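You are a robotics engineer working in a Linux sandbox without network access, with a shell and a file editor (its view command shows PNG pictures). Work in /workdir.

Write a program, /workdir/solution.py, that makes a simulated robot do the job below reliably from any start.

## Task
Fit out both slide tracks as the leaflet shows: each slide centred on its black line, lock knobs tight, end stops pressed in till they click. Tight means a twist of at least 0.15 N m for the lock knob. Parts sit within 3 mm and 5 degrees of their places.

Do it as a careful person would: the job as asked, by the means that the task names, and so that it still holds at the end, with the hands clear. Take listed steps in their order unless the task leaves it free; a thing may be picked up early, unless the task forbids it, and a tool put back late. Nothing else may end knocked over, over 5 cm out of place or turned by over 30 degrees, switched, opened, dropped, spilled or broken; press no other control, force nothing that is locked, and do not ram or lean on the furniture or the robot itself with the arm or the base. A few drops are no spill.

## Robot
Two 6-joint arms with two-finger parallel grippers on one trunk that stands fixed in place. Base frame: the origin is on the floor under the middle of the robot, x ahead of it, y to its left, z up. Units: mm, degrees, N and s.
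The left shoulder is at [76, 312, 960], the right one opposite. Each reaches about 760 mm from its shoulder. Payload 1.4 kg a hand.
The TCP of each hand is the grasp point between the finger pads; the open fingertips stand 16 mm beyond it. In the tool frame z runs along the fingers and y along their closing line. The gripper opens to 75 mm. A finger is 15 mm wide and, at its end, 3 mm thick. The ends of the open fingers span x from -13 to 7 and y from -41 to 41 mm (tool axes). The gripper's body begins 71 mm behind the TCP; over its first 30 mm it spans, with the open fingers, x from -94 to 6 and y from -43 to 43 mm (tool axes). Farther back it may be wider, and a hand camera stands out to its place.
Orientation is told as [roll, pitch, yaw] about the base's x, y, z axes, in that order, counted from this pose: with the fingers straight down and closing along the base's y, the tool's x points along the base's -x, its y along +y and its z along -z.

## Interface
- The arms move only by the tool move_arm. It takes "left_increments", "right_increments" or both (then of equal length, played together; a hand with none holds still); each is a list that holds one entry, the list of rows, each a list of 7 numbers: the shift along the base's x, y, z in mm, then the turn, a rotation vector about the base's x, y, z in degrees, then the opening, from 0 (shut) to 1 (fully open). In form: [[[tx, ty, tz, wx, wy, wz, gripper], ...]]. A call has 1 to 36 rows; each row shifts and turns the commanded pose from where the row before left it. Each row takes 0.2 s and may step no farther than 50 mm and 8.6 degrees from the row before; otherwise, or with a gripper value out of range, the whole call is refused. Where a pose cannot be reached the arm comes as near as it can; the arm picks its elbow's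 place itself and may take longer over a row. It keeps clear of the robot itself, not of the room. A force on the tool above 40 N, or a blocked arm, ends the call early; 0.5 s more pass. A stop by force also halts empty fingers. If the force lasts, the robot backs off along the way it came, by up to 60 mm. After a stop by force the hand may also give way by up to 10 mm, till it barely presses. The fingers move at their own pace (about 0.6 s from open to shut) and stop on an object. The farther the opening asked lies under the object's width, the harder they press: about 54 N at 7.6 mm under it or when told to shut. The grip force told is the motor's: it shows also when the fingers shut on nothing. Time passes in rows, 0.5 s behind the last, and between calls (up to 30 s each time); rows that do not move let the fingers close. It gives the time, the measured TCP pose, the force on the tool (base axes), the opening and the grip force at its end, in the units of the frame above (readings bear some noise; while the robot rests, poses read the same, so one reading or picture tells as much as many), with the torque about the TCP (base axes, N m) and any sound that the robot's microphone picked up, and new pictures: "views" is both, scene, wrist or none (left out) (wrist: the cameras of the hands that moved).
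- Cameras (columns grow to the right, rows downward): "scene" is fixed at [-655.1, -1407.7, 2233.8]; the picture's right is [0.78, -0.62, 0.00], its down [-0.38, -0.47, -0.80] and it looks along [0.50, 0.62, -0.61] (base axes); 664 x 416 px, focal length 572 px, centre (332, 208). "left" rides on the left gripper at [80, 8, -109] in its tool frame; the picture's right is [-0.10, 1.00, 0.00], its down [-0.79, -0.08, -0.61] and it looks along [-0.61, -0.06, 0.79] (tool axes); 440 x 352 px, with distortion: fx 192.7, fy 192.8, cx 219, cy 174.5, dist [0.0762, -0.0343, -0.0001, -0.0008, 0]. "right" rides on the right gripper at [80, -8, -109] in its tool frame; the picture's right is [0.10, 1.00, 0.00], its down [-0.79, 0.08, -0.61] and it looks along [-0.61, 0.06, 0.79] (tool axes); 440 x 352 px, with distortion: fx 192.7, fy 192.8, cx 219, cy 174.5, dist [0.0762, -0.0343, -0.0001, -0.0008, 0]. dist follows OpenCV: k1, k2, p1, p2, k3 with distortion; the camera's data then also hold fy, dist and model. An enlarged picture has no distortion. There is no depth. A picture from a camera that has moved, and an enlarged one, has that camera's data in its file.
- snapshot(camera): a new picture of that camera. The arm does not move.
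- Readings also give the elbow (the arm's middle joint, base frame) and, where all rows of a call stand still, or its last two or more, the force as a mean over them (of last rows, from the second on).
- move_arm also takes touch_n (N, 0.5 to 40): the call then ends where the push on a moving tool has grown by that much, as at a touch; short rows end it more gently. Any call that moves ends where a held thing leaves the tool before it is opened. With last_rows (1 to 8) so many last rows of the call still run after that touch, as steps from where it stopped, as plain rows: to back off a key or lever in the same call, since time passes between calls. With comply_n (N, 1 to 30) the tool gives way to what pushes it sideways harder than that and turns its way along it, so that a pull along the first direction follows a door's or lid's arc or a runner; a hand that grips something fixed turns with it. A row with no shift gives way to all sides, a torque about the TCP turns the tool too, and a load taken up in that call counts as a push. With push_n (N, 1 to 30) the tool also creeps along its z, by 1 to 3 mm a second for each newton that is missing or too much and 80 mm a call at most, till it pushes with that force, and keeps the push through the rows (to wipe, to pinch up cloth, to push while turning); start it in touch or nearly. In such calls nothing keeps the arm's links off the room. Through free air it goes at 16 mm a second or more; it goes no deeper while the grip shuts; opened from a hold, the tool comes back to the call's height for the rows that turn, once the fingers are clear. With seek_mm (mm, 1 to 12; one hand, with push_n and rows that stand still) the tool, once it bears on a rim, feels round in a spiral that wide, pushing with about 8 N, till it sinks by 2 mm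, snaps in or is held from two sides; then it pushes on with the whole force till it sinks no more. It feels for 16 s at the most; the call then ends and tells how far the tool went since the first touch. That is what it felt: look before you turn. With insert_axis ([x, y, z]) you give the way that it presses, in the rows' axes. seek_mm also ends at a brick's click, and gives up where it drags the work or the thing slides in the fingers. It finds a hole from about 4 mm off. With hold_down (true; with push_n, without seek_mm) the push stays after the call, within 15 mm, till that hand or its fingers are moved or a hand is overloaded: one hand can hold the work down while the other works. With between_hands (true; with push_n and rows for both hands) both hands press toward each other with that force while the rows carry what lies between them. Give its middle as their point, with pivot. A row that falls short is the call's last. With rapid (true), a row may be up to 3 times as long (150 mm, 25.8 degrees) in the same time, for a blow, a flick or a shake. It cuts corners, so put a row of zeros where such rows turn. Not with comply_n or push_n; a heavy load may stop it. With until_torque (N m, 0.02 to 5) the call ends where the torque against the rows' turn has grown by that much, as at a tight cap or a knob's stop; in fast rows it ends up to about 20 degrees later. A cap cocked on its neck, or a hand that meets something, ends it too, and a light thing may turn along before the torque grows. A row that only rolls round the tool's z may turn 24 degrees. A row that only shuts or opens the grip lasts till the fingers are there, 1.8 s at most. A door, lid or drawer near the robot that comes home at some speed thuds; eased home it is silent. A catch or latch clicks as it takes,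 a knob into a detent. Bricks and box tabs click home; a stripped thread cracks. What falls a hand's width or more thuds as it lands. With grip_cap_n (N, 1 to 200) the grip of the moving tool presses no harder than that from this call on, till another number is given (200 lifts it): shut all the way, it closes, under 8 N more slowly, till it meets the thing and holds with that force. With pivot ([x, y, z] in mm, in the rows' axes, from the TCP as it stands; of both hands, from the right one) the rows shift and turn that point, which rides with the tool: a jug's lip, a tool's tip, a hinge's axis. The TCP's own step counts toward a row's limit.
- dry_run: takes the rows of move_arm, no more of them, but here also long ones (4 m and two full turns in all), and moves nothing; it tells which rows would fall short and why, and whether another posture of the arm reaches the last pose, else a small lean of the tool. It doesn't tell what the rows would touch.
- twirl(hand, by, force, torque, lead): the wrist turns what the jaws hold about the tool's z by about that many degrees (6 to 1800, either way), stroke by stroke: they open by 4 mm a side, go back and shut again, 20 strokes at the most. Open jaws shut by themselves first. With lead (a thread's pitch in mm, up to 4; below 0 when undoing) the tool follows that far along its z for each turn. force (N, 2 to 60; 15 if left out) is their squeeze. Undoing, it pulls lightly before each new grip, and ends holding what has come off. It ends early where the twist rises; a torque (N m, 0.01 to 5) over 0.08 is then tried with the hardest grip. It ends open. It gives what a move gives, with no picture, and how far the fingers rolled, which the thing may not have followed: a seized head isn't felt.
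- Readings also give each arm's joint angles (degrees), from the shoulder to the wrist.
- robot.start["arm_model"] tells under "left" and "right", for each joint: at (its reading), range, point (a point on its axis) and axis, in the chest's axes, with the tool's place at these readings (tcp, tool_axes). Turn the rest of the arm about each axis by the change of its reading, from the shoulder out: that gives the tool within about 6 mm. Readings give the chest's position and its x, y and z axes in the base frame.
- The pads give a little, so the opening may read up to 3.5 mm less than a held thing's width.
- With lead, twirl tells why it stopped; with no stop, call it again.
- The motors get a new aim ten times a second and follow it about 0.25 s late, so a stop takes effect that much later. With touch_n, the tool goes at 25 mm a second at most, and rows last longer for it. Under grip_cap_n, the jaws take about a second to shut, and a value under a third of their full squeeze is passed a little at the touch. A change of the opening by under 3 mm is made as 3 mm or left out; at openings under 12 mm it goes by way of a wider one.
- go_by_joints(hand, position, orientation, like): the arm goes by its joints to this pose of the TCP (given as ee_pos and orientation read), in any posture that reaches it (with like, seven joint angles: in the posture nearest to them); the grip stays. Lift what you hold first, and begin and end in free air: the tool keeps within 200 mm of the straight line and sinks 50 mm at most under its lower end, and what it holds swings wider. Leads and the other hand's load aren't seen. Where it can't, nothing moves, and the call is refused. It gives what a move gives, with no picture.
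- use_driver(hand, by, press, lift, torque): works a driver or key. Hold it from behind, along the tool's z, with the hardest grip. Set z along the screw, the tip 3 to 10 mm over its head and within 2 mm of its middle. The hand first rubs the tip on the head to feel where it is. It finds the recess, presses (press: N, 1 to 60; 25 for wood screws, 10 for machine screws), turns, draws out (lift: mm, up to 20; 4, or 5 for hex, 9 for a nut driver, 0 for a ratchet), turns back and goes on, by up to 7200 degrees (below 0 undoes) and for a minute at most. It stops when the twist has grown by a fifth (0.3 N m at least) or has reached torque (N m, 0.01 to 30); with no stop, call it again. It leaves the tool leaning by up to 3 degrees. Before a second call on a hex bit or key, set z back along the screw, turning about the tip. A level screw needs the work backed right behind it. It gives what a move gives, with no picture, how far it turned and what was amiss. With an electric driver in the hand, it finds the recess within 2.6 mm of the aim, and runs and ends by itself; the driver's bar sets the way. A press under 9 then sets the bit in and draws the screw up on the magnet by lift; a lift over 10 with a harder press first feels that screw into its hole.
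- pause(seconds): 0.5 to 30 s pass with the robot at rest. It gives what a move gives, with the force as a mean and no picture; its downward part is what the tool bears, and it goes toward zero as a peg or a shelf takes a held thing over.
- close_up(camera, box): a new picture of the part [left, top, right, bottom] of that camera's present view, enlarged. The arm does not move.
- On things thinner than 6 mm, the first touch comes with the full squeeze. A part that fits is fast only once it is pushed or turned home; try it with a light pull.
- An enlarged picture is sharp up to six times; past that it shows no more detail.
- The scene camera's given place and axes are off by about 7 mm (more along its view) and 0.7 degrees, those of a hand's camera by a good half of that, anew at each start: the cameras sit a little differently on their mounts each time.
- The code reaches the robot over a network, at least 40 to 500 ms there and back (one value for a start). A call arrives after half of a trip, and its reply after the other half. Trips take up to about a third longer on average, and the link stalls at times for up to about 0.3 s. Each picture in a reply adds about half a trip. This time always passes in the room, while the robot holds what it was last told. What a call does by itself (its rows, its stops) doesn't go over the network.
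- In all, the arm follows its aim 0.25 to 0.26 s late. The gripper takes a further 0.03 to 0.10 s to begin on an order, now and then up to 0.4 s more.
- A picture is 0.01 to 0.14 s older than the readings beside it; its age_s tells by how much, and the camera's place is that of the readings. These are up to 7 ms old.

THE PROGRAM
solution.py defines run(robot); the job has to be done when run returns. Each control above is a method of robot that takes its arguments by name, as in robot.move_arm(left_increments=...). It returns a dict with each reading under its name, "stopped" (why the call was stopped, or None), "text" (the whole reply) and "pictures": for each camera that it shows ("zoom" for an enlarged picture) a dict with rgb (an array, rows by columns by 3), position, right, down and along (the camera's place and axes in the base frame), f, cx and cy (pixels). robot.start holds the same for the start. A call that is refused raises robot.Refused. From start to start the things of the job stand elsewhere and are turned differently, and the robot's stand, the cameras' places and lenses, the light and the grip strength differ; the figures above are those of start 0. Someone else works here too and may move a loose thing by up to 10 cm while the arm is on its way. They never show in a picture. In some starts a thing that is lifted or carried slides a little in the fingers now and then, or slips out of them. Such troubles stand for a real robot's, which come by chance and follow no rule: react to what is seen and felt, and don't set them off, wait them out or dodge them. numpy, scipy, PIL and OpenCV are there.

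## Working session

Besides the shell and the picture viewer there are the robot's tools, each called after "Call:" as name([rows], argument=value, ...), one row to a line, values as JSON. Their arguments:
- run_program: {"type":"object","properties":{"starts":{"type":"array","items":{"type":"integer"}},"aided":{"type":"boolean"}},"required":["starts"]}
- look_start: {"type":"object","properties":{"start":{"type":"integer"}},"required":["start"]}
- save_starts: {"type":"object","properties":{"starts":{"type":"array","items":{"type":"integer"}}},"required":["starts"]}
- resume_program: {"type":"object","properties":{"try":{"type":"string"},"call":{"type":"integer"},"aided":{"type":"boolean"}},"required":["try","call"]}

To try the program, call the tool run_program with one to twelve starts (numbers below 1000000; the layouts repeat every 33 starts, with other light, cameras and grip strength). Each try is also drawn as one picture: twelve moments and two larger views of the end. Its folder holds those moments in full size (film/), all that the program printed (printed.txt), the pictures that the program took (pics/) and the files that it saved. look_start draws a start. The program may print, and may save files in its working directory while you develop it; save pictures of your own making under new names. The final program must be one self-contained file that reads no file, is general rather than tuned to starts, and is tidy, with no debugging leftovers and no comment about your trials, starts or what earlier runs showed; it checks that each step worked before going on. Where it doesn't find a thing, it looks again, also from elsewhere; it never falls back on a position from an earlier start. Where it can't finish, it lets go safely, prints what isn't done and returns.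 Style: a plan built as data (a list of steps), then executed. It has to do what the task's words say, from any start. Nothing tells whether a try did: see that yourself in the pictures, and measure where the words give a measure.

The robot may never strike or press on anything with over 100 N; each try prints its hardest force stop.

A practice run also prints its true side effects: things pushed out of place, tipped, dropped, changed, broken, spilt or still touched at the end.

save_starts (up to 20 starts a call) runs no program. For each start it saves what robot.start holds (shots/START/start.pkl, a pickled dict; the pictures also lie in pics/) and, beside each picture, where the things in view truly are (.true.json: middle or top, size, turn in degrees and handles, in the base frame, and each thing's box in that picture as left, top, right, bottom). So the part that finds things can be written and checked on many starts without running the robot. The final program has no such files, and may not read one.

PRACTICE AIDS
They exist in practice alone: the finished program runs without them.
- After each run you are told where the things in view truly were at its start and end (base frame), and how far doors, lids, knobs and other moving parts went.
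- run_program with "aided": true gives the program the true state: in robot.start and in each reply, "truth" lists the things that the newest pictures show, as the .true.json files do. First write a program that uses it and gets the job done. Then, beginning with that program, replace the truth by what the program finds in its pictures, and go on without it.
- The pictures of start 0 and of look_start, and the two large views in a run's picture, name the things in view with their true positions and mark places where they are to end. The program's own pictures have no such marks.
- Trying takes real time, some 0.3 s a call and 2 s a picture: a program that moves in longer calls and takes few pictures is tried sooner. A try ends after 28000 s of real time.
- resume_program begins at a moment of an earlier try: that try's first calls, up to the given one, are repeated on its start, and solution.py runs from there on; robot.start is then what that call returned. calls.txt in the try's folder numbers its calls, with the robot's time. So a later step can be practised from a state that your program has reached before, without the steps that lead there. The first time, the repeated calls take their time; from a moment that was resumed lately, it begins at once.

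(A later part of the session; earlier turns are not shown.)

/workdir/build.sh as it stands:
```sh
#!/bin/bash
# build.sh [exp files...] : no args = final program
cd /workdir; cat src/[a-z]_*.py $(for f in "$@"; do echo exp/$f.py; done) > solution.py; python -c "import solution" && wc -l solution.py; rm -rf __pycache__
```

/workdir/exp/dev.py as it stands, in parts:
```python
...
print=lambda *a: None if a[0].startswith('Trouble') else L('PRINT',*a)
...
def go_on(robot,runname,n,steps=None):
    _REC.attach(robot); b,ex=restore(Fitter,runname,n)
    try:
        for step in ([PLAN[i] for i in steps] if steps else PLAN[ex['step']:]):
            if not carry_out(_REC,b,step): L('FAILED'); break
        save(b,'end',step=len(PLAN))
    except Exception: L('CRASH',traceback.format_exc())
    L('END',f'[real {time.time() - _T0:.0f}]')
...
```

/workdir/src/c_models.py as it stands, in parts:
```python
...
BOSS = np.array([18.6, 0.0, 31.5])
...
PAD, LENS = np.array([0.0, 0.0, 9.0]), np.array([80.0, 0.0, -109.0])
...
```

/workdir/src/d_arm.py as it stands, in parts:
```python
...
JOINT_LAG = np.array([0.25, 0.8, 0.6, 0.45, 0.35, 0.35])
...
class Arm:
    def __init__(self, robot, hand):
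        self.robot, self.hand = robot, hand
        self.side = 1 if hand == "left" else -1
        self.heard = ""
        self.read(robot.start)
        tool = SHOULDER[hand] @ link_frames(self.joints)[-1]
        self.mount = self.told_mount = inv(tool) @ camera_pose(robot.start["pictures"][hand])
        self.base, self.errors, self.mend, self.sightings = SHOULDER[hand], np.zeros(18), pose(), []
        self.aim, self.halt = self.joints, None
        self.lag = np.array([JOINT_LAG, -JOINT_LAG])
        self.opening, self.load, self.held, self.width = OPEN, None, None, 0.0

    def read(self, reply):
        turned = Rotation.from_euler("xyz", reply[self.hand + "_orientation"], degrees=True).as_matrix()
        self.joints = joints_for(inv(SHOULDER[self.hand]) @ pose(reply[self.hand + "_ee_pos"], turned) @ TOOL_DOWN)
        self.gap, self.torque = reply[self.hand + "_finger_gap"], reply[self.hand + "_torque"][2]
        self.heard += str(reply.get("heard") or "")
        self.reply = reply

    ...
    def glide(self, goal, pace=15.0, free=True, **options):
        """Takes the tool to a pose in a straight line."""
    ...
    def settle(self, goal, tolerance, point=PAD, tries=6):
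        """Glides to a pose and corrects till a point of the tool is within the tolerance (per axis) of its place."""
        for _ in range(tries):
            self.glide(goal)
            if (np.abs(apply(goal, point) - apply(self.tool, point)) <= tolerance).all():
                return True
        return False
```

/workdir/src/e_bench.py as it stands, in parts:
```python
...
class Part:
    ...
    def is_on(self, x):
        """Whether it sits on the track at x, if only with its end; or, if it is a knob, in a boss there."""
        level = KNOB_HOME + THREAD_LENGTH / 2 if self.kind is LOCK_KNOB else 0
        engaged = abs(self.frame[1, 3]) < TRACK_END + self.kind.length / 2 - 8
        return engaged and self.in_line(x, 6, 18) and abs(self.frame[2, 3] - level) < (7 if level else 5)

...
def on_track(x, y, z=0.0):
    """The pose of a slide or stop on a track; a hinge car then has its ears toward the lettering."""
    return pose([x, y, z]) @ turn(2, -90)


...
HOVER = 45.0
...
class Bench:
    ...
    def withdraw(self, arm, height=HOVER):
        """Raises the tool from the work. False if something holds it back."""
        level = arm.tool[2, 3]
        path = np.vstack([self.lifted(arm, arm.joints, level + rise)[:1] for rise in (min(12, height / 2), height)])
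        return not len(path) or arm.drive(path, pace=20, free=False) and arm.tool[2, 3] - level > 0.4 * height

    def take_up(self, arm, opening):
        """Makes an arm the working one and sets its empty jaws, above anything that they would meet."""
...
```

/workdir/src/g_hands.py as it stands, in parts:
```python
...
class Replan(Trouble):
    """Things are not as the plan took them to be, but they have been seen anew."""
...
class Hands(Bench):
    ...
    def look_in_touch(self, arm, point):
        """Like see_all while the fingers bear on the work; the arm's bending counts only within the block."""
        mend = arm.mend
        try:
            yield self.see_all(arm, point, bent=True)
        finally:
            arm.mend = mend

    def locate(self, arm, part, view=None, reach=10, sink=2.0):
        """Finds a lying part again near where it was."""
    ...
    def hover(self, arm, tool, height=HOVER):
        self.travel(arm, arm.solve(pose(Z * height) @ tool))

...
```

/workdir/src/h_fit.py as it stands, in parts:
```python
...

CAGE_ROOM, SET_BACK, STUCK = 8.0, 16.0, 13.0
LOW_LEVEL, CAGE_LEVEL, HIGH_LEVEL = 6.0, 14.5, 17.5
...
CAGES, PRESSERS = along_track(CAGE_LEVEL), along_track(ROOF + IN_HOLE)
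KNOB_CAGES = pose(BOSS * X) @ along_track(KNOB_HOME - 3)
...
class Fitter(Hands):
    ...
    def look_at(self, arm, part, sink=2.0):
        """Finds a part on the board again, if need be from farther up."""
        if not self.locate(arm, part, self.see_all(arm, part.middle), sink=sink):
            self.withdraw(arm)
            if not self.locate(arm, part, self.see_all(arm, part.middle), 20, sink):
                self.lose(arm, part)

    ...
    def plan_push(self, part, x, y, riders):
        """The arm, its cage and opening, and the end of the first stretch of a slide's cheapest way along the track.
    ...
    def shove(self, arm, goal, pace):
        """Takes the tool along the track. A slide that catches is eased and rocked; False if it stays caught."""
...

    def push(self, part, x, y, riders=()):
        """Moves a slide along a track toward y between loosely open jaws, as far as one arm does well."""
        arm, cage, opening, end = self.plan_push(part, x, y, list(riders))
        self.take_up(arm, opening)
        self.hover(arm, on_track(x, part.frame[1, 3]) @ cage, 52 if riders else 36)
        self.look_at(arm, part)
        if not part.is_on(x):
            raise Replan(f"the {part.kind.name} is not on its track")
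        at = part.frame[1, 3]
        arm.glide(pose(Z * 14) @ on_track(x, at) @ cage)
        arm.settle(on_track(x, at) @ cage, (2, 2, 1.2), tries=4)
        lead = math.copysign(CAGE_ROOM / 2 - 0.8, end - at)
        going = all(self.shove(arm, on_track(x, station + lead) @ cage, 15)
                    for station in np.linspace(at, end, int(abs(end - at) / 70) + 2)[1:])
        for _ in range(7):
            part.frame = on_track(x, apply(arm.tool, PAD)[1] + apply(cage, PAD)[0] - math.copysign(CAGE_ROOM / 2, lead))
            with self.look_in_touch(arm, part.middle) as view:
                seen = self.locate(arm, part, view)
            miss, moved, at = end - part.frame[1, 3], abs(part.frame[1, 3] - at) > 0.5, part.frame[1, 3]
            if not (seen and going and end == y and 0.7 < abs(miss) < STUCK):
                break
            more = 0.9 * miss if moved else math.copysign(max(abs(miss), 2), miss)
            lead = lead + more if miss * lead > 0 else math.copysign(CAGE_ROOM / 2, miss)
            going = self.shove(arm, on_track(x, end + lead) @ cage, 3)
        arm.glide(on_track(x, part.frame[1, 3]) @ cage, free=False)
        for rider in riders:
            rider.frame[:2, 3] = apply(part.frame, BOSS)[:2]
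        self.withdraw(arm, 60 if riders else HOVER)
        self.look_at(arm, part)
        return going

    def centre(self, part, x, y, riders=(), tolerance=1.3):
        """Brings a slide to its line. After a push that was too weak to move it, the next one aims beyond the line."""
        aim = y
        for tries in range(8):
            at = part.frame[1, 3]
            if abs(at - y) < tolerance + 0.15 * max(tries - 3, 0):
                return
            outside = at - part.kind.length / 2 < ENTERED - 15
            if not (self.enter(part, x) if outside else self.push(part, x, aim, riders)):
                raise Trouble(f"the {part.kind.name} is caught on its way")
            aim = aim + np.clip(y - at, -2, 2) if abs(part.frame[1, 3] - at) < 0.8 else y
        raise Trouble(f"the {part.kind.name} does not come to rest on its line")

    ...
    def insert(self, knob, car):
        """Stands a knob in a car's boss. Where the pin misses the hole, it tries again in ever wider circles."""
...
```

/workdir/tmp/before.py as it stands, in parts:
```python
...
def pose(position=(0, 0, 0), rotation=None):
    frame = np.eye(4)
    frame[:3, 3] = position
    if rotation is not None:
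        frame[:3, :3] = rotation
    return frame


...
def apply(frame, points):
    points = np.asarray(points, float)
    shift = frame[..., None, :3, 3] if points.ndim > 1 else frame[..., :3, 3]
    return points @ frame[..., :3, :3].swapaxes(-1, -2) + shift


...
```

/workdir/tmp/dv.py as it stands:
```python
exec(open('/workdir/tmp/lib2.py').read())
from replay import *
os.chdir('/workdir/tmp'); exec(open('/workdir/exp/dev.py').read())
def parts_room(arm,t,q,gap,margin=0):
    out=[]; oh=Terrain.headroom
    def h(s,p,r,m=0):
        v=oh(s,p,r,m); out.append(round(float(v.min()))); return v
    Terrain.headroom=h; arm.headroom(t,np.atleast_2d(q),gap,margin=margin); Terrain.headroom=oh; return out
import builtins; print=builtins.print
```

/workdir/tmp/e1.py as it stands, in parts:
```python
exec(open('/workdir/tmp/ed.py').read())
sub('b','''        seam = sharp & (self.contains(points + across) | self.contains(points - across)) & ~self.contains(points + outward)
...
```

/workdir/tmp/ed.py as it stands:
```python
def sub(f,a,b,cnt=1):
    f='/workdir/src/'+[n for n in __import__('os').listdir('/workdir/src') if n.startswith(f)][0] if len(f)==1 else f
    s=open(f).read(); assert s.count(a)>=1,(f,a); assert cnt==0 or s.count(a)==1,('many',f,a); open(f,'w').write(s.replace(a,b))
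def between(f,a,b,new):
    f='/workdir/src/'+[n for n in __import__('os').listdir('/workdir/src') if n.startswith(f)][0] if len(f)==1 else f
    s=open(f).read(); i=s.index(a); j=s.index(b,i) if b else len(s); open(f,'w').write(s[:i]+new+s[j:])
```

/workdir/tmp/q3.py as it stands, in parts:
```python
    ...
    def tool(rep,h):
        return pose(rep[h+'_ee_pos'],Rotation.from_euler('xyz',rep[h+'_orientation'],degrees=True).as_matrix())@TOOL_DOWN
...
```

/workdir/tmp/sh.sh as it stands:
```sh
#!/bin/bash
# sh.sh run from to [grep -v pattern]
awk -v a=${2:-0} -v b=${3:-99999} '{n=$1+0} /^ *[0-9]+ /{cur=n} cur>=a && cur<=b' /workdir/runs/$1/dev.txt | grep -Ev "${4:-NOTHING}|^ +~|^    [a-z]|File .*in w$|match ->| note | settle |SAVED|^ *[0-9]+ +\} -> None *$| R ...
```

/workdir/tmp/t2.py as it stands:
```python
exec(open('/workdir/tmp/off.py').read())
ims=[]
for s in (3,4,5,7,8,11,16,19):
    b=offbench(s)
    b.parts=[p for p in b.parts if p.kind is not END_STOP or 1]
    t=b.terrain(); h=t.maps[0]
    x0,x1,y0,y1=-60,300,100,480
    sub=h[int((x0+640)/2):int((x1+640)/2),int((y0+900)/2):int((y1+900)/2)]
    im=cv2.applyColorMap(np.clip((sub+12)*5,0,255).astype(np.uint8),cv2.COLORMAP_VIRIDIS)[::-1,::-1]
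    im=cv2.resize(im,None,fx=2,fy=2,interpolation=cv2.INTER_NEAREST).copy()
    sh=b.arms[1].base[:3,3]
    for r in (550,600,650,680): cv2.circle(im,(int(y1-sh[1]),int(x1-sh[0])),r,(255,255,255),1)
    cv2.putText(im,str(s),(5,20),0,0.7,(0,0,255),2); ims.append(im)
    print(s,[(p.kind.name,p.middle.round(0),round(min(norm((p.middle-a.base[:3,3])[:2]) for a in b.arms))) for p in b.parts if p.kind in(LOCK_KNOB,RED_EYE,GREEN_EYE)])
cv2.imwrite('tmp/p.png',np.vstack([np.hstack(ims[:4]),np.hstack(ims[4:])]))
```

```bash
cd /workdir && python - <<'EOF'
exec(open('/workdir/tmp/ed.py').read())
between('h','    def push(self, part, x, y, riders=()):','    def centre(','''    def push(self, part, x, y, riders=()):
        """Moves a slide along a track toward y between loosely open jaws, as far as one arm does well.

        An arm that rises on its way, so that a finger might pass over the slide, aims that much lower from then on.
        """
        arm, cage, opening, end = self.plan_push(part, x, y, list(riders))

        def shove_to(station, pace):
            goal = on_track(x, station) @ cage
            going = self.shove(arm, pose(-Z * arm.dip) @ goal, pace)
            arm.dip = np.clip(arm.dip + 0.7 * (arm.tool[2, 3] - goal[2, 3]), 0, MOST_DIP)
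            return going

        def cage_middle():
            return apply(arm.tool, PAD)[1] + apply(cage, PAD)[0]

        self.take_up(arm, opening)
        self.hover(arm, on_track(x, part.frame[1, 3]) @ cage, 52 if riders else 36)
        self.look_at(arm, part)
        if not part.is_on(x):
            raise Replan(f"the {part.kind.name} is not on its track")
        at = part.frame[1, 3]
        arm.glide(pose(Z * 14) @ on_track(x, at) @ cage)
        arm.settle(on_track(x, at) @ cage, (2, 2, 1.2), tries=4)
        lead = math.copysign(CAGE_ROOM / 2 - 0.8, end - at)
        going = all(shove_to(station + lead, 15) for station in np.linspace(at, end, int(abs(end - at) / 70) + 2)[1:])
        for _ in range(7):
            part.frame = on_track(x, cage_middle() - math.copysign(CAGE_ROOM / 2, lead))
            with self.look_in_touch(arm, part.middle) as view:
                seen = self.locate(arm, part, view)
                caged = abs(cage_middle() - part.frame[1, 3]) < CAGE_ROOM
            miss, moved, at = end - part.frame[1, 3], abs(part.frame[1, 3] - at) > 0.5, part.frame[1, 3]
            if not (seen and caged and going and end == y and 0.7 < abs(miss) < STUCK):
                break
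            more = 0.9 * miss if moved else math.copysign(max(abs(miss), 2), miss)
            lead = lead + more if miss * lead > 0 else math.copysign(CAGE_ROOM / 2, miss)
            going = shove_to(end + lead, 3)
        if caged:
            arm.glide(on_track(x, part.frame[1, 3]) @ cage, free=False)
        for rider in riders:
            rider.frame[:2, 3] = apply(part.frame, BOSS)[:2]
        self.withdraw(arm, 60 if riders else HOVER)
        self.look_at(arm, part)
        return going

''')
sub('h','CAGE_ROOM, SET_BACK, STUCK = 8.0, 16.0, 13.0','CAGE_ROOM, SET_BACK, STUCK, MOST_DIP = 8.0, 16.0, 13.0, 6.0')
sub('d','        self.lag = np.array([JOINT_LAG, -JOINT_LAG])\n','        self.lag, self.dip = np.array([JOINT_LAG, -JOINT_LAG]), 0.0\n')
EOF
cat > exp/t1.py <<'EOF'

Arm.dip=0.0
def run(robot): go_on(robot,'040_start78',237,[3,4,5])
EOF
./build.sh dev t1; grep -n "apply(cage, PAD)" src/h_fit.py; python - <<'EOF'
import sys; sys.path.insert(0,'/workdir')
exec(open('/workdir/tmp/dv.py').read())
print(np.array([apply(c,PAD) for c in CAGES[::6]])); print(np.array([apply(c,PAD) for c in KNOB_CAGES[::8]]))
EOF
```

```text
2376 solution.py
146:            return apply(arm.tool, PAD)[1] + apply(cage, PAD)[0]
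[[ 0.    0.   23.2 ]
 [ 0.    0.   23.71]
 [ 0.    0.   22.81]
 [ 0.    0.   22.22]
 [ 0.    0.   23.56]
 [ 0.    0.   23.52]]
[[18.6   0.   59.7 ]
 [18.6   0.   60.06]
 [18.6   0.   58.  ]
 [18.6   0.   60.06]
 [18.6   0.   59.7 ]]
```

Call:
resume_program(try="040_start78", call=237, aided=true)

```text
start 78: the program ran to its end; ended at 606 s after 199 calls; force stops 0; side effects: none; picture: runs/041_start78/film.png
truly, at the start (base frame, mm): snap slide middle [462.0, -490.0, 752.0], turned -88.0 degrees; hinge car middle [573.0, -433.0, 762.0], turned 137.0 degrees; eye slide middle [285.0, -465.0, 760.0], turned 62.0 degrees; snap slide middle [301.0, -269.0, 752.0], turned -101.0 degrees; hinge car middle [370.0, -474.0, 762.0], turned 126.0 degrees; eye slide middle [370.0, -348.0, 760.0], turned 7.0 degrees; lock knob middle [607.0, 370.0, 752.0], turned 13.0 degrees; lock knob middle [500.0, 242.0, 753.0], turned -4.0 degrees; end stop middle [262.0, 299.0, 751.0], turned -10.0 degrees; end stop middle [359.0, 274.0, 751.0], turned 138.0 degrees; end stop middle [435.0, 243.0, 751.0], turned -124.0 degrees; end stop middle [479.0, 331.0, 751.0], turned -108.0 degrees; slide track leaflet middle [684.0, -11.0, 873.0], turned -94.0 degrees
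truly, at the end (base frame, mm): snap slide middle [412.0, 25.0, 764.0], turned 90.0 degrees; hinge car middle [508.0, -50.0, 774.0], turned -90.0 degrees; eye slide middle [285.0, -465.0, 760.0], turned 62.0 degrees; snap slide middle [508.0, 24.0, 764.0], turned 90.0 degrees; hinge car middle [370.0, -474.0, 762.0], turned 126.0 degrees; eye slide middle [370.0, -348.0, 760.0], turned 7.0 degrees; lock knob middle [607.0, 370.0, 752.0], turned 13.0 degrees; lock knob middle [500.0, 242.0, 753.0], turned -4.0 degrees; end stop middle [262.0, 299.0, 751.0], turned -10.0 degrees; end stop middle [412.0, 78.0, 764.0], turned 90.0 degrees; end stop middle [508.0, 78.0, 764.0], turned -92.0 degrees; end stop middle [479.0, 331.0, 751.0], turned -108.0 degrees; slide track leaflet middle [684.0, -11.0, 873.0], turned -94.0 degrees; webbing roll middle [700.0, 300.0, 753.0], turned 180.0 degrees
```

```bash
cd /workdir && W=130 bash tmp/sh.sh 041_start78 237 345 "grip|plan_push" | awk '/push <snap/{p=1} p' | head -70
```

```text
 270 push <snap slide [47.7 -94.6 0.4][0 0 -91.9]> 48.00 75 () { 
 272 dr r dp[-0.6 0.1 -2.8] at[42.9 -94.4 64.6] F[3.6, 1.5, -0.5] gap40.2
 274 loc right True <snap slide [47.4 -94.4 0.4][0 0 -91.8]> last 0.92/268 TRUTH d[-0.6 0.6 0.9] yaw 88.0 tilt 0
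 275 dr r dp[-0.5 -0.8 -0.2] at[43 -95.3 45.1] F[-0.1, -0.5, 0.7] gap40.2
 276 dr r dp[0.6 -0.2 -0.4] at[44.1 -94.6 31] F[-0.6, 0.5, 1.4] gap40.2
 277 dr r dp[1.1 -0.1 0.4] at[44.6 -34.9 31.8] F[-2.8, -3.1, 0.3] gap40.2
 278 dr r dp[0.2 1.2 1] at[43.7 22.9 32.1] F[-3.4, -2.0, 0.5] gap40.2
 279 dr r dp[0.3 -1.4 1.4] at[43.8 76.8 32] F[-4.0, -4.1, 0.9] gap40.2
 281 loc right True <snap slide [48.4 71.8 -0.2][0 0 -89.8]> last 0.89/218 TRUTH d[0.4 -0.2 0.3] yaw 90.0 tilt 0
 282 dr r dp[-0.2 0.4 1.4] at[43.3 81.4 31.5] F[-2.9, -3.3, 0.4] gap40.2
 284 loc right True <snap slide [48.8 76.3 -0.4][0 0 -89.6]> last 0.88/194 TRUTH d[0.8 0.3 0.1] yaw 90.0 tilt 0
 285 dr r dp[0.9 2.4 -0.9] at[44.4 73.4 29.1] F[3.9, 4.4, 1.0] gap40.2
 287 loc right True <snap slide [48.7 77 -0.3][0 0 -89.4]> last 0.84/238 TRUTH d[0.7 0 0.2] yaw 90.0 tilt 0
 288 dr r dp[1.2 1.2 -2.2] at[44.7 70.4 29.2] F[5.1, 5.8, -1.7] gap40.2
 290 loc right True <snap slide [47.9 76.1 0][0 0 -89.6]> last 0.86/250 TRUTH d[-0.1 0.1 0.5] yaw 90.0 tilt 0
 291 dr r dp[0 1.3 -2.4] at[43.5 69.5 29] F[4.4, 3.9, -0.3] gap40.2
 293 loc right True <snap slide [47.9 75.2 0][0 0 -89.6]> last 0.87/250 TRUTH d[-0.1 0.2 0.5] yaw 90.0 tilt 0
 294 dr r dp[0.3 1.3 0.8] at[43.8 76.5 32.2] F[-4.3, -2.4, -0.7] gap40.2
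 295 dr r dp[0.2 -2.1 -3.1] at[44 74.5 74.1] F[0.2, -0.7, -2.2] gap40.2
 297 loc right True <snap slide [47.4 74.7 0.1][0 0 -89.9]> last 0.89/236 TRUTH d[-0.6 0.7 0.6] yaw 90.0 tilt 0
 297 } -> True 
 297 STEP slide a snap slide onto the starboard track 
 297 PLAN <snap slide [2 -440.6 -11.5][0 0 91.4]> right w 34 o 48 lean 22 > 23 to [-48 -182 0][0 0 -90] True 0.1s
 297 pick <snap slide [2 -440.6 -11.5][0 0 91.4]> Carry { 
 299 dr r dp[-0.4 0.6 0.7] at[1.5 -436.6 54.5] F[-4.0, 1.7, 0.4] gap48.2
 300 loc right True <snap slide [2.7 -441 -12.1][0 0 91.4]> last 0.92/284 TRUTH d[0.7 -1 0.4] yaw -88.0 tilt 0
 301 dr r dp[0.1 1 -0.6] at[2.7 -436.6 29.6] F[0.5, 0.0, 2.4] gap48.2
 302 dr r dp[-1.4 -0.2 0.8] at[1.3 -437.8 8.9] F[0.2, -0.1, 1.6] gap48.2
 303 dr r dp[-0.1 2 -0.5] at[2.5 -435.6 7.7] F[-0.4, -1.0, 0.8] gap48.2
 304 dr r dp[0.1 -1 -0.3] at[2.8 -438.6 7.8] F[2.5, -1.3, -1.2] gap48.2
 306 dr r dp[-0.5 1.7 -2.2] at[1.6 -438.2 50.8] F[-0.5, -0.5, -1.6] gap33.2
 307 see_load right otherwise=() -> True [6.3 0 18.4][-176.3 -0.3 35.4] -> [0.6 -440.1 31.6][0.9 0 91.2] last 0.85/239 TRUTH d[1.7
 307 put_down right [-48 -182 0][0 0 -90] tolerance=1.20 { 
 308 dr r dp[-0.9 0 -0.6] at[-48.9 -183.3 48.8] F[0.6, -0.4, 0.9] gap33.2
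 310 see_load right View -> True [6.4 -0.1 18.2][-176.4 -0.2 34.9] -> [-48.7 -181.5 31.7][0 -0.3 -90.8] last 0.85/239 TRUTH d[0.3 
 311 dr r dp[-0.3 -0.8 -0.4] at[-48.4 -183.9 23.9] F[-0.5, -0.4, 1.1] gap33.2
 312 dr r dp[-1.4 -1 1.2] at[-49.5 -184 19.5] F[1.2, -0.8, 4.0] gap33.2
 314 dr r dp[-0.3 -0.7 0.5] at[-49.8 -185.2 65.3] F[0.0, -0.5, -1.5] gap47.2
 316 loc right True <snap slide [-49 -181.2 0.4][0 0 -90.7]> last 0.92/284 TRUTH d[0 -0.2 0.9] yaw 90.0 tilt 0
 316 enter <snap slide [-49 -181.2 0.4][0 0 -90.7]> -48.00 { 
 316 cheapest -> (right,[-26 0 21.9][121 -121 -12.7]) lean 12
 318 dr r dp[-0.3 0 0.6] at[-49.3 -177.2 68.4] F[-3.5, 0.0, 0.2] gap60.2
 320 loc right True <snap slide [-49.4 -180.9 -0.1][0 0 -90.4]> last 0.80/304 TRUTH d[-0.4 0.1 0.4] yaw 90.0 tilt 0
 321 dr r dp[-0.4 1.6 1.2] at[-49.8 -175.2 45.1] F[0.6, 0.2, 1.0] gap60.2
 322 dr r dp[0.3 0.2 -0.4] at[-49.1 -176.6 27.5] F[0.2, -0.1, 1.7] gap60.2
 323 dr r dp[1.3 1.6 0.2] at[-46.7 -154.3 28.1] F[-2.6, -2.0, 0.5] gap60.2
 324 dr r dp[0.9 1 0.3] at[-47.1 -131 28.2] F[-2.6, -0.6, 0.7] gap60.2
 325 dr r dp[0 -0.4 -1.3] at[-48 -131.4 38.1] F[1.2, 0.5, -1.5] gap60.2
 326 dr r dp[-0.1 0.6 0.8] at[-48.1 -73.4 40.2] F[-3.0, -0.4, 0.3] gap60.2
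 327 dr r dp[0.8 0.8 0.7] at[-47.2 -75.6 40.1] F[-1.4, 0.7, 1.9] gap60.2
 328 dr r dp[0.4 1.2 -0.6] at[-46.8 -74.4 84.5] F[-0.6, 0.5, -1.9] gap60.2
 330 loc right True <snap slide [-48.8 -87.3 0.2][0 0 -89.9]> last 0.89/271 TRUTH d[-0.8 -0.3 0.7] yaw 90.0 tilt 0
 330 } -> True 
 330 push <snap slide [-48.8 -87.3 0.2][0 0 -89.9]> -48.00 75 () { 
 332 dr r dp[-0.1 1.4 -0.8] at[-49.2 -85.8 66.3] F[3.2, 1.6, -0.4] gap40.2
 334 loc right True <snap slide [-48.8 -87.2 0.3][0 0 -90.4]> last 0.92/260 TRUTH d[-0.8 -0.2 0.8] yaw 90.0 tilt 0
 335 dr r dp[-0.5 0.3 -0.7] at[-49.7 -86.9 44.5] F[-0.1, -1.2, 0.9] gap40.2
 336 dr r dp[-0.9 -0.2 -2] at[-50.1 -87.3 29.1] F[-0.7, -0.7, 1.4] gap40.2
 337 dr r dp[-0.4 0.3 0.3] at[-49.6 -86.9 31.4] F[-0.4, -0.8, -1.7] gap40.2
 338 dr r dp[0.5 -0.6 2.4] at[-48.7 -30.5 33.6] F[-3.4, -1.7, 1.2] gap40.2
 339 dr r dp[2.4 -0.9 3.8] at[-46.8 23.2 33.2] F[-2.4, -4.0, 0.7] gap40.2
 340 dr r dp[1.3 -2 5.4] at[-47.8 76.2 33.4] F[-4.9, -3.7, 0.8] gap40.2
 342 loc right True <snap slide [-48.4 62.6 -0.1][0 0 -88.5]> last 0.86/215 TRUTH d[-0.4 0.6 0.4] yaw 91.0 tilt 0
 343 dr r dp[0.4 -1.8 -2.6] at[-47.3 74.2 75.7] F[-4.3, -2.4, -1.1] gap40.2
 345 loc right True <snap slide [-48.3 63.5 0.2][0 0 -88.4]> last 0.89/239 TRUTH d[-0.3 0.5 0.7] yaw 92.0 tilt 0
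 345 } -> True 
 345 push <snap slide [-48.3 63.5 0.2][0 0 -88.4]> -48.00 75 () { 
```

```bash
cd /workdir && W=150 bash tmp/sh.sh 040_start76 985 1090 | head -110
```

```text
 985 grip 0 35 -> True gap 24.8 force 33.1 at[-48.1 -23.3 67.6]
 986 dr l dp[-2.8 3.1 1.1] at[-52 -10.4 67.8] F[3.2, -2.5, 0.2] gap23.7
 987 grip 40 200 -> True gap 39.6 force 0.0 at[-51.9 -9.9 67.5]
 988 dr l dp[-4.6 0.8 0.1] at[-53.8 -21.8 66.9] F[5.2, -3.0, -0.6] gap39.6
 989 dr l dp[0.9 -0.9 0.5] at[-48.3 -23.6 67.3] F[-2.8, 1.8, 0.7] gap39.6
 990 grip 0 35 -> True gap 24.8 force 32.4 at[-47.5 -23.7 67.2]
 991 >> {'stopped': 'stopped in row 8 (left hand): the torque grew by the amount asked; the commanded pose is now the measured one'}
 992 drive -> False l dp[-3.4 -10.9 0.7] at[-52.6 -24.4 67.5] F[0.7, -0.4, 0.3] gap23.2
 992 tighten left { 
 993 dr l dp[-0.9 -0.3 -0.3] at[-53.6 -24.7 67.2] F[-5.1, 2.4, 0.6] gap23.2
 994 grip 0 200 -> True gap 23.0 force 56.6 at[-53.5 -24.7 67.2]
 995 dr l dp[-0.3 0.2 0] at[-53.8 -24.4 67.2] F[-5.0, 2.2, 0.7] gap23.0
 996 grip 0 200 -> True gap 23.0 force 56.8 at[-53.8 -24.4 67.2]
 997 dr l dp[-0.1 0.1 0.1] at[-54 -24.3 67.2] F[-4.5, 2.3, 0.1] gap23.0
 998 grip 0 200 -> True gap 23.0 force 56.1 at[-54 -24.3 67.2]
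 998 } -> True 
 999 grip 40 200 -> True gap 40.0 force 0.1 at[-53.5 -24.3 67.2]
1000 dr l dp[-1.3 1.2 -0.4] at[-54.8 -23.2 96.8] F[-0.1, -0.2, -1.6] gap40.0
1002 loc left True <hinge car [-48.2 0.6 -0.4][0 0 -91]> last 0.71/383 TRUTH d[-0.2 -0.4 -0.3] yaw -91.0 tilt 0
1002 loc left True <lock knob [-50.9 -20.2 57.8][0 0 0]> last 0.87/84 TRUTH d[-2.9 -2.2 3.8] yaw 67.0 tilt 0
1002 STEP press an end stop into the open end of the port track 
1002 PLAN <end stop [-99 338.8 -12.5][0 0 62.1]> left w 24 o 38 lean 45 > 45 to [48 -128 7.4][0 0 90] True 0.1s
1002 pick <end stop [-99 338.8 -12.5][0 0 62.1]> Carry { 
1003 grip 38.00 -> True gap 37.0 force 0.0 at[-54.1 -23.2 96.3]
1004 dr l dp[-1.2 0 -2.8] at[-105.8 341.8 53.5] F[1.0, 0.1, 1.0] gap37.0
1005 loc left True <end stop [-100.4 340.3 -13.1][0 0 62.1]> last 0.85/142 TRUTH d[-1.4 2.3 -0.5] yaw -118.0 tilt 0
1006 dr l dp[-2.2 -1 -2.2] at[-108.2 342.2 30.6] F[-0.6, -1.7, 1.0] gap37.0
1007 dr l dp[-1.2 -0.6 -1.3] at[-107.2 342.7 9.5] F[0.5, -0.3, 2.1] gap37.0
1008 dr l dp[-1.1 -1.4 -0.4] at[-107.1 341.9 10.4] F[-1.0, 0.1, -1.2] gap37.0
1009 dr l dp[0.7 0.7 0.1] at[-105.3 344 10.9] F[0.8, -0.3, 0.0] gap37.0
1010 grip 0 -> True gap 23.0 force 58.7 at[-104.7 344.8 11.1]
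1011 dr l dp[-1 -0.8 0.3] at[-105.6 344 56.3] F[0.2, -0.1, -1.8] gap23.0
1012 see_load left otherwise=() -> True [19 0.1 20.4][-86.1 -85.9 56.4] -> [-104.8 343.9 28.3][19.6 12 61.5] last 0.76/106 TRUTH d[-2 3 -5.9] yaw -118
1013 dr l dp[-0.5 1 -1.2] at[36.2 -127.2 61.7] F[0.2, -0.4, 1.1] gap23.0
1015 see_load left View -> True [17.6 0.2 21.4][-88.3 -88.1 54.5] -> [49.3 -126.6 36.6][-1.8 -2.4 90] last 0.95/113 TRUTH d[1.8 0.3 -4.8] yaw -90.0 ti
1015 TROUBLE Trouble('the end stop has slid in the fingers') 
1015 recover False { 
1016 dr l dp[-0.9 1.5 -3.1] at[36 -125.5 103.2] F[0.0, 0.4, -1.5] gap23.0
1016 set_aside left { 
1016 put_down left [-130 -124.2 5][80.9 -46.7 -46.7] { 
1017 dr l dp[0.9 1.3 0.7] at[-151 -135.3 47] F[0.0, -0.4, 1.1] gap23.0
1018 see_load left None -> True [17.5 0.1 21.7][-88.5 -88.1 54.4] -> [-128.8 -124.6 35.5][80.7 -46.7 -45.5] last 0.89/110 TRUTH d[3.2 1.5 -2.5] yaw 12
1019 dr l dp[0 1.4 -1.9] at[-152 -135.3 19.6] F[-0.4, 0.9, 0.5] gap23.0
1020 dr l dp[1.2 0.2 1.7] at[-150.8 -136.6 17.2] F[-1.1, 3.6, 1.7] gap23.0
1021 grip 37.00 -> True gap 37.0 force 0.0 at[-150.4 -136.1 17.5]
1022 dr l dp[0.6 1.1 -0.2] at[-149.8 -134.9 62.3] F[0.8, -0.7, -1.3] gap37.0
1023 loc left True <end stop [-132.7 -127.8 6][81 -46.6 -46.6]> last 0.83/121 TRUTH d[1.3 1.4 1] yaw 120.0 tilt 90
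1023 PLAN <end stop [-132.7 -127.8 6][81 -46.6 -46.6]> left w 24 o 42 lean 37 > 53 to [48 -128 7.4][0 0 90] True 0.1s
1023 pick <end stop [-132.7 -127.8 6][81 -46.6 -46.6]> Carry { 
1024 grip 41.72 -> True gap 42.1 force 0.1 at[-149.9 -135.1 62.8]
1025 dr l dp[1.2 -0.3 -0.9] at[-150.7 -140.5 57.3] F[0.4, 0.8, -0.2] gap42.1
1026 loc left True <end stop [-134.7 -128.6 5.8][80.9 -46.8 -46.8]> last 0.77/127 TRUTH d[-0.7 0.6 0.8] yaw 120.0 tilt 90
1027 dr l dp[0.4 1.4 -2.7] at[-153.6 -139.5 32.3] F[-0.7, 3.1, 0.0] gap42.1
1028 dr l dp[0.8 0.5 -0.2] at[-153.2 -140.4 12.8] F[-1.5, 4.0, 1.0] gap42.1
1029 grip 0 -> True gap 23.7 force 58.2 at[-152.5 -142.2 11.9]
1030 dr l dp[0.9 1.5 -0.8] at[-151.6 -140.7 56.1] F[-0.2, 0.3, -1.1] gap23.7
1031 see_load left otherwise=([13.6 3.6 19.4][-93.5 -103.8 59],[13.8 1.8 19.6][-94.8 -99.9 53.1]) -> True [19.9 1.8 18][-89.5 -88.9 58.9] -> [-130.3 -
1032 dr l dp[-2.4 -1 -1.5] at[38.3 -129 61.8] F[-1.2, 0.9, 1.9] gap23.5
1034 see_load left View -> True [20 1.6 18][-89.7 -88.5 58.8] -> [44.4 -130.4 35][0.2 0.5 89.8] last 0.91/124 TRUTH d[0.5 0.6 -3.4] yaw -92.0 tilt 10
1034 TROUBLE Trouble('the end stop has slid in the fingers') 
1034 recover False { 
1035 dr l dp[-0.5 1.1 -2.7] at[36.8 -129.3 103.3] F[0.2, -0.3, -1.1] gap23.5
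1035 set_aside left { 
1035 put_down left [-130 -124.2 5][80.9 -46.7 -46.7] { 
1036 dr l dp[1.6 1 0.6] at[-150.9 -136.2 42.9] F[0.7, 0.9, 1.2] gap23.5
1037 see_load left None -> True [20.1 1.6 17.9][-90.2 -88.1 58.8] -> [-128 -125.3 35.9][80.8 -46.7 -45.4] last 0.95/133 TRUTH d[2 -0.2 0.9] yaw 121.0 
1038 dr l dp[1 0.7 -0.1] at[-151.5 -136.5 17.1] F[-0.1, 0.2, 1.1] gap23.5
1039 dr l dp[1.2 0.8 4.3] at[-151.3 -136.4 15.5] F[-1.6, 4.6, 2.2] gap23.5
1040 grip 37.50 -> True gap 37.5 force 0.3 at[-151.1 -135.4 15.7]
1041 dr l dp[0.4 1.4 -0.8] at[-150.7 -134 59.9] F[0.3, -0.6, -1.3] gap37.5
1042 loc left True <end stop [-132.2 -124.8 6.8][79.7 -49.6 -49.6]> last 0.78/143 TRUTH d[0.3 0.1 1.8] yaw 116.0 tilt 90
1042 PLAN <end stop [-132.2 -124.8 6.8][79.7 -49.6 -49.6]> left w 24 o 42 lean 38 > 53 to [48 -128 7.4][0 0 90] True 0.1s
1042 pick <end stop [-132.2 -124.8 6.8][79.7 -49.6 -49.6]> Carry { 
1043 grip 41.72 -> True gap 41.4 force 0.0 at[-150.7 -134 60.6]
1044 dr l dp[-0.1 1.9 -0.7] at[-152.3 -134 58.3] F[-1.0, 4.5, -0.2] gap41.4
1045 loc left True <end stop [-134.2 -125.7 6][79.7 -49.7 -49.7]> last 0.80/105 TRUTH d[-1.7 -0.8 1] yaw 116.0 tilt 90
1046 dr l dp[1.4 0.8 0] at[-152.9 -136.1 35.1] F[1.1, -0.3, 0.9] gap41.4
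1047 dr l dp[0.8 0.6 -0.5] at[-153.4 -136.2 12.7] F[-1.4, 2.8, 1.3] gap41.4
1048 grip 0 -> True gap 24.6 force 58.9 at[-152.8 -137.3 12.4]
1049 dr l dp[0.8 1.1 0.1] at[-152.1 -136.2 57.5] F[0.1, -1.5, -2.3] gap24.4
1050 see_load left otherwise=([13.6 3.6 19.4][-93.5 -103.8 59],[13.8 1.8 19.6][-94.8 -99.9 53.1]) -> True [15.8 0.6 18.5][-85.5 -107.3 51.6] -> [-132.
1051 dr l dp[-1.9 0.1 -1.4] at[40.8 -125.6 59.6] F[0.2, 1.1, 0.2] gap24.4
1053 see_load left View -> True [16.3 0.5 17.2][-85.4 -107.2 51.6] -> [43.2 -127.9 35.7][0.6 0.2 89.8] last 0.83/113 TRUTH d[-1.7 -2 0.3] yaw -82.0 ti
1053 straddle left [48 -128 7.4][0 0 90] { 
1054 dr l dp[-1.2 1.4 -2.6] at[51.8 -124.1 41] F[-5.2, 3.4, 1.2] gap24.4
1055 dr l dp[-1.4 1.2 -0.9] at[51.6 -124.3 40.7] F[-2.8, 3.0, 0.7] gap24.4
1056 dr l dp[-1.3 1 -0.8] at[51.7 -124.5 40.8] F[-4.6, 2.2, 0.2] gap24.4
1058 dr l dp[0.8 -0.7 5.3] at[44.8 -126.3 34.6] F[-1.6, 0.6, 4.7] gap24.2
1060 see_load left View -> True [15.4 0.3 18.2][-85.6 -106.4 51.3] -> [49 -128.4 12.1][-0.2 0.6 89.8] last 0.79/113 TRUTH d[-0.9 -2.3 0.7] yaw -82.0 t
1061 dr l dp[0.8 0.7 0] at[44.7 -125.6 50.1] F[0.4, 0.1, -1.9] gap24.2
1062 dr l dp[-0.4 0.2 -1.3] at[51.2 -125.6 42.4] F[-3.4, 3.1, 1.0] gap24.2
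1063 dr l dp[0.3 -0.8 0] at[51.9 -126.6 41.7] F[3.9, -3.0, -0.6] gap24.2
1065 dr l dp[2 -0.6 5.4] at[44.5 -126.4 34.5] F[-6.0, 3.8, 4.7] gap24.2
1067 see_load left View -> True [14.8 0.1 19][-86.1 -106.1 50.6] -> [49.6 -128.6 12.4][-1.2 0 90.1] last 0.82/114 TRUTH d[-0.5 -1.5 0] yaw -82.0 tilt 
1068 dr l dp[1 -0.4 0.9] at[44.4 -126.8 51.1] F[1.5, -1.6, -1.3] gap24.2
1069 dr l dp[-1.4 1.4 -2] at[49.4 -124.6 41.9] F[-3.7, 3.3, 0.0] gap24.2
1070 dr l dp[-0.9 0.7 -0.3] at[49.9 -125.3 41.6] F[-3.0, 2.3, 2.1] gap24.2
1072 dr l dp[2.5 -0.3 5.5] at[44.2 -126.3 34.6] F[-2.7, 1.8, 4.6] gap24.2
1074 see_load left View -> True [14.9 0 18.6][-86.4 -105.7 50.2] -> [49.3 -128.3 12.5][-0.9 0.2 89.9] last 0.83/113 TRUTH d[-0.7 -2.1 1.1] yaw -82.0 t
1075 dr l dp[1.2 -0.2 0] at[44.6 -126.3 50.3] F[0.8, -0.8, -1.5] gap24.2
1075 TROUBLE Trouble('the end stop does not go astride the rail') 
1075 recover False { 
1076 dr l dp[-1.3 1.2 -2.9] at[43.2 -125.2 92.5] F[0.6, 0.2, -2.6] gap24.2
1076 set_aside left { 
1076 put_down left [-140 -130 -12][0 0 0] { 
1077 dr l dp[-0.1 0.7 -1.8] at[-138.1 -123.4 39.2] F[-0.7, -1.1, 1.2] gap23.9
1078 see_load left None -> True [15.3 -0.4 18.9][-85.8 -104.8 49.8] -> [-139.7 -129.4 15.2][1 1.1 0.1] last 0.71/112 TRUTH d[-2.5 0.4 -0.2] yaw -171.0
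1079 dr l dp[-1 0.2 -1.2] at[-139 -123.4 15.2] F[-0.2, 0.0, 0.5] gap23.9
1080 dr l dp[0.3 -0.2 1.3] at[-137.6 -123.9 11.7] F[-0.8, -0.7, 2.3] gap23.9
1081 grip 37.90 -> True gap 38.0 force 0.0 at[-137.7 -124.1 11.8]
```

```bash
cd /workdir && cat exp/t2.py; cat tmp/sum.sh
```

```text
# sabotage: drop loads near the board
_hover=Hands.hover; _DROPPED=[]; _RNG=np.random.default_rng(int(''.join(c for c in os.getcwd() if c.isdigit()) or 0))
def hover(self,arm,tool,height=HOVER):
    if arm.load and abs(tool[0,3])<110 and abs(tool[1,3])<240 and _DROPPED.count(arm.load.kind)<1 and _RNG.random()<_P_DROP:
        _DROPPED.append(arm.load.kind); here=arm.tool[:3,3]
        for _ in range(30):
            p=tool[:3,3]+unit(here-tool[:3,3])*_RNG.uniform(0,110)+_RNG.normal(0,8,3); p[2]=tool[2,3]+height+_RNG.uniform(0,35)
            q=arm.solve(pose(p,tool[:3,:3]))
            if np.isfinite(arm.strain(q)) and self.route(arm,q,12): break
        self.travel(arm,q); L('DROP',arm.load.kind.name,p.round()); arm.grip(arm.gap+12); arm.grip(0)
        raise Trouble('dropped on purpose')
    return _hover(self,arm,tool,height)
Hands.hover=hover; _P_DROP=0.7
_survey=Bench.survey
def survey(self,arm,lie=AS_LAID,*a,**k):
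    self.count=getattr(self,'count',0)+(lie==PROPPED and bool(self.missing()))
    if self.count>2 and self.missing(): raise KeyboardInterrupt
    r=_survey(self,arm,lie,*a,**k)
    if not self.missing(): self.count=0
    return r
Bench.survey=survey
_run2=run
def run(robot):
    try: _run2(robot)
    except KeyboardInterrupt: L('END gave up')
PLAN[:]=PLAN[:10]
_ins=Fitter.fit_knob
def _only_insert(self,x):
    if not self.seated(LOCK_KNOB,x,0): self.insert(self.loose(LOCK_KNOB,on_track(x,0)),self.seated(HINGE_CAR,x,0))
PLAN[9]=Step('insert knob',_only_insert,(PORT,)); PLAN.append(Step('insert knob',_only_insert,(STARBOARD,)))
#!/bin/bash
# sum.sh NNN : one compact line per start
for d in $(ls -d /workdir/runs/$1_start* | sort -t t -k3 -n); do
python - $d <<'P'
import sys,re
d=sys.argv[1]; o=[]; step=-1; last=None; n=0
for l in open(d+'/dev.txt'):
    m=re.match(r' *(\d+) +(STEP|TROUBLE|CRASH|END|PRINT|REFUSED|>>) ?(.*)',l)
    if not m: continue
    c,k,t=m.groups()
    if k=='STEP': step+=1; continue
    if k=='>>':
        if 'snap' in t and 'stopped' not in t or 'torque grew' in t: continue
        t=re.sub(r"stopped in row \d+ \(\w+ hand\): ","",t)[1:58]
    if k=='TROUBLE': t=re.sub(r"^(\w)\w+\(.(the )?",r"\1:",t)[:60].rstrip("')\" ")
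    if k=='PRINT': t=t[:30]
    if k=='END': t='END '+t
    if k=='CRASH': t='CRASH'
    if t==last: n+=1; continue
    o.append((f'x{n+1} ' if n else '')+f'[{step}@{c}] {t}'); last=t; n=0
print(d.split('_')[-1],'; '.join(o if len(o)<12 else o[:8]+['...']+o[-2:]))
P
done
```

```bash
cd /workdir && ./build.sh dev t2
```

```text
2404 solution.py
```

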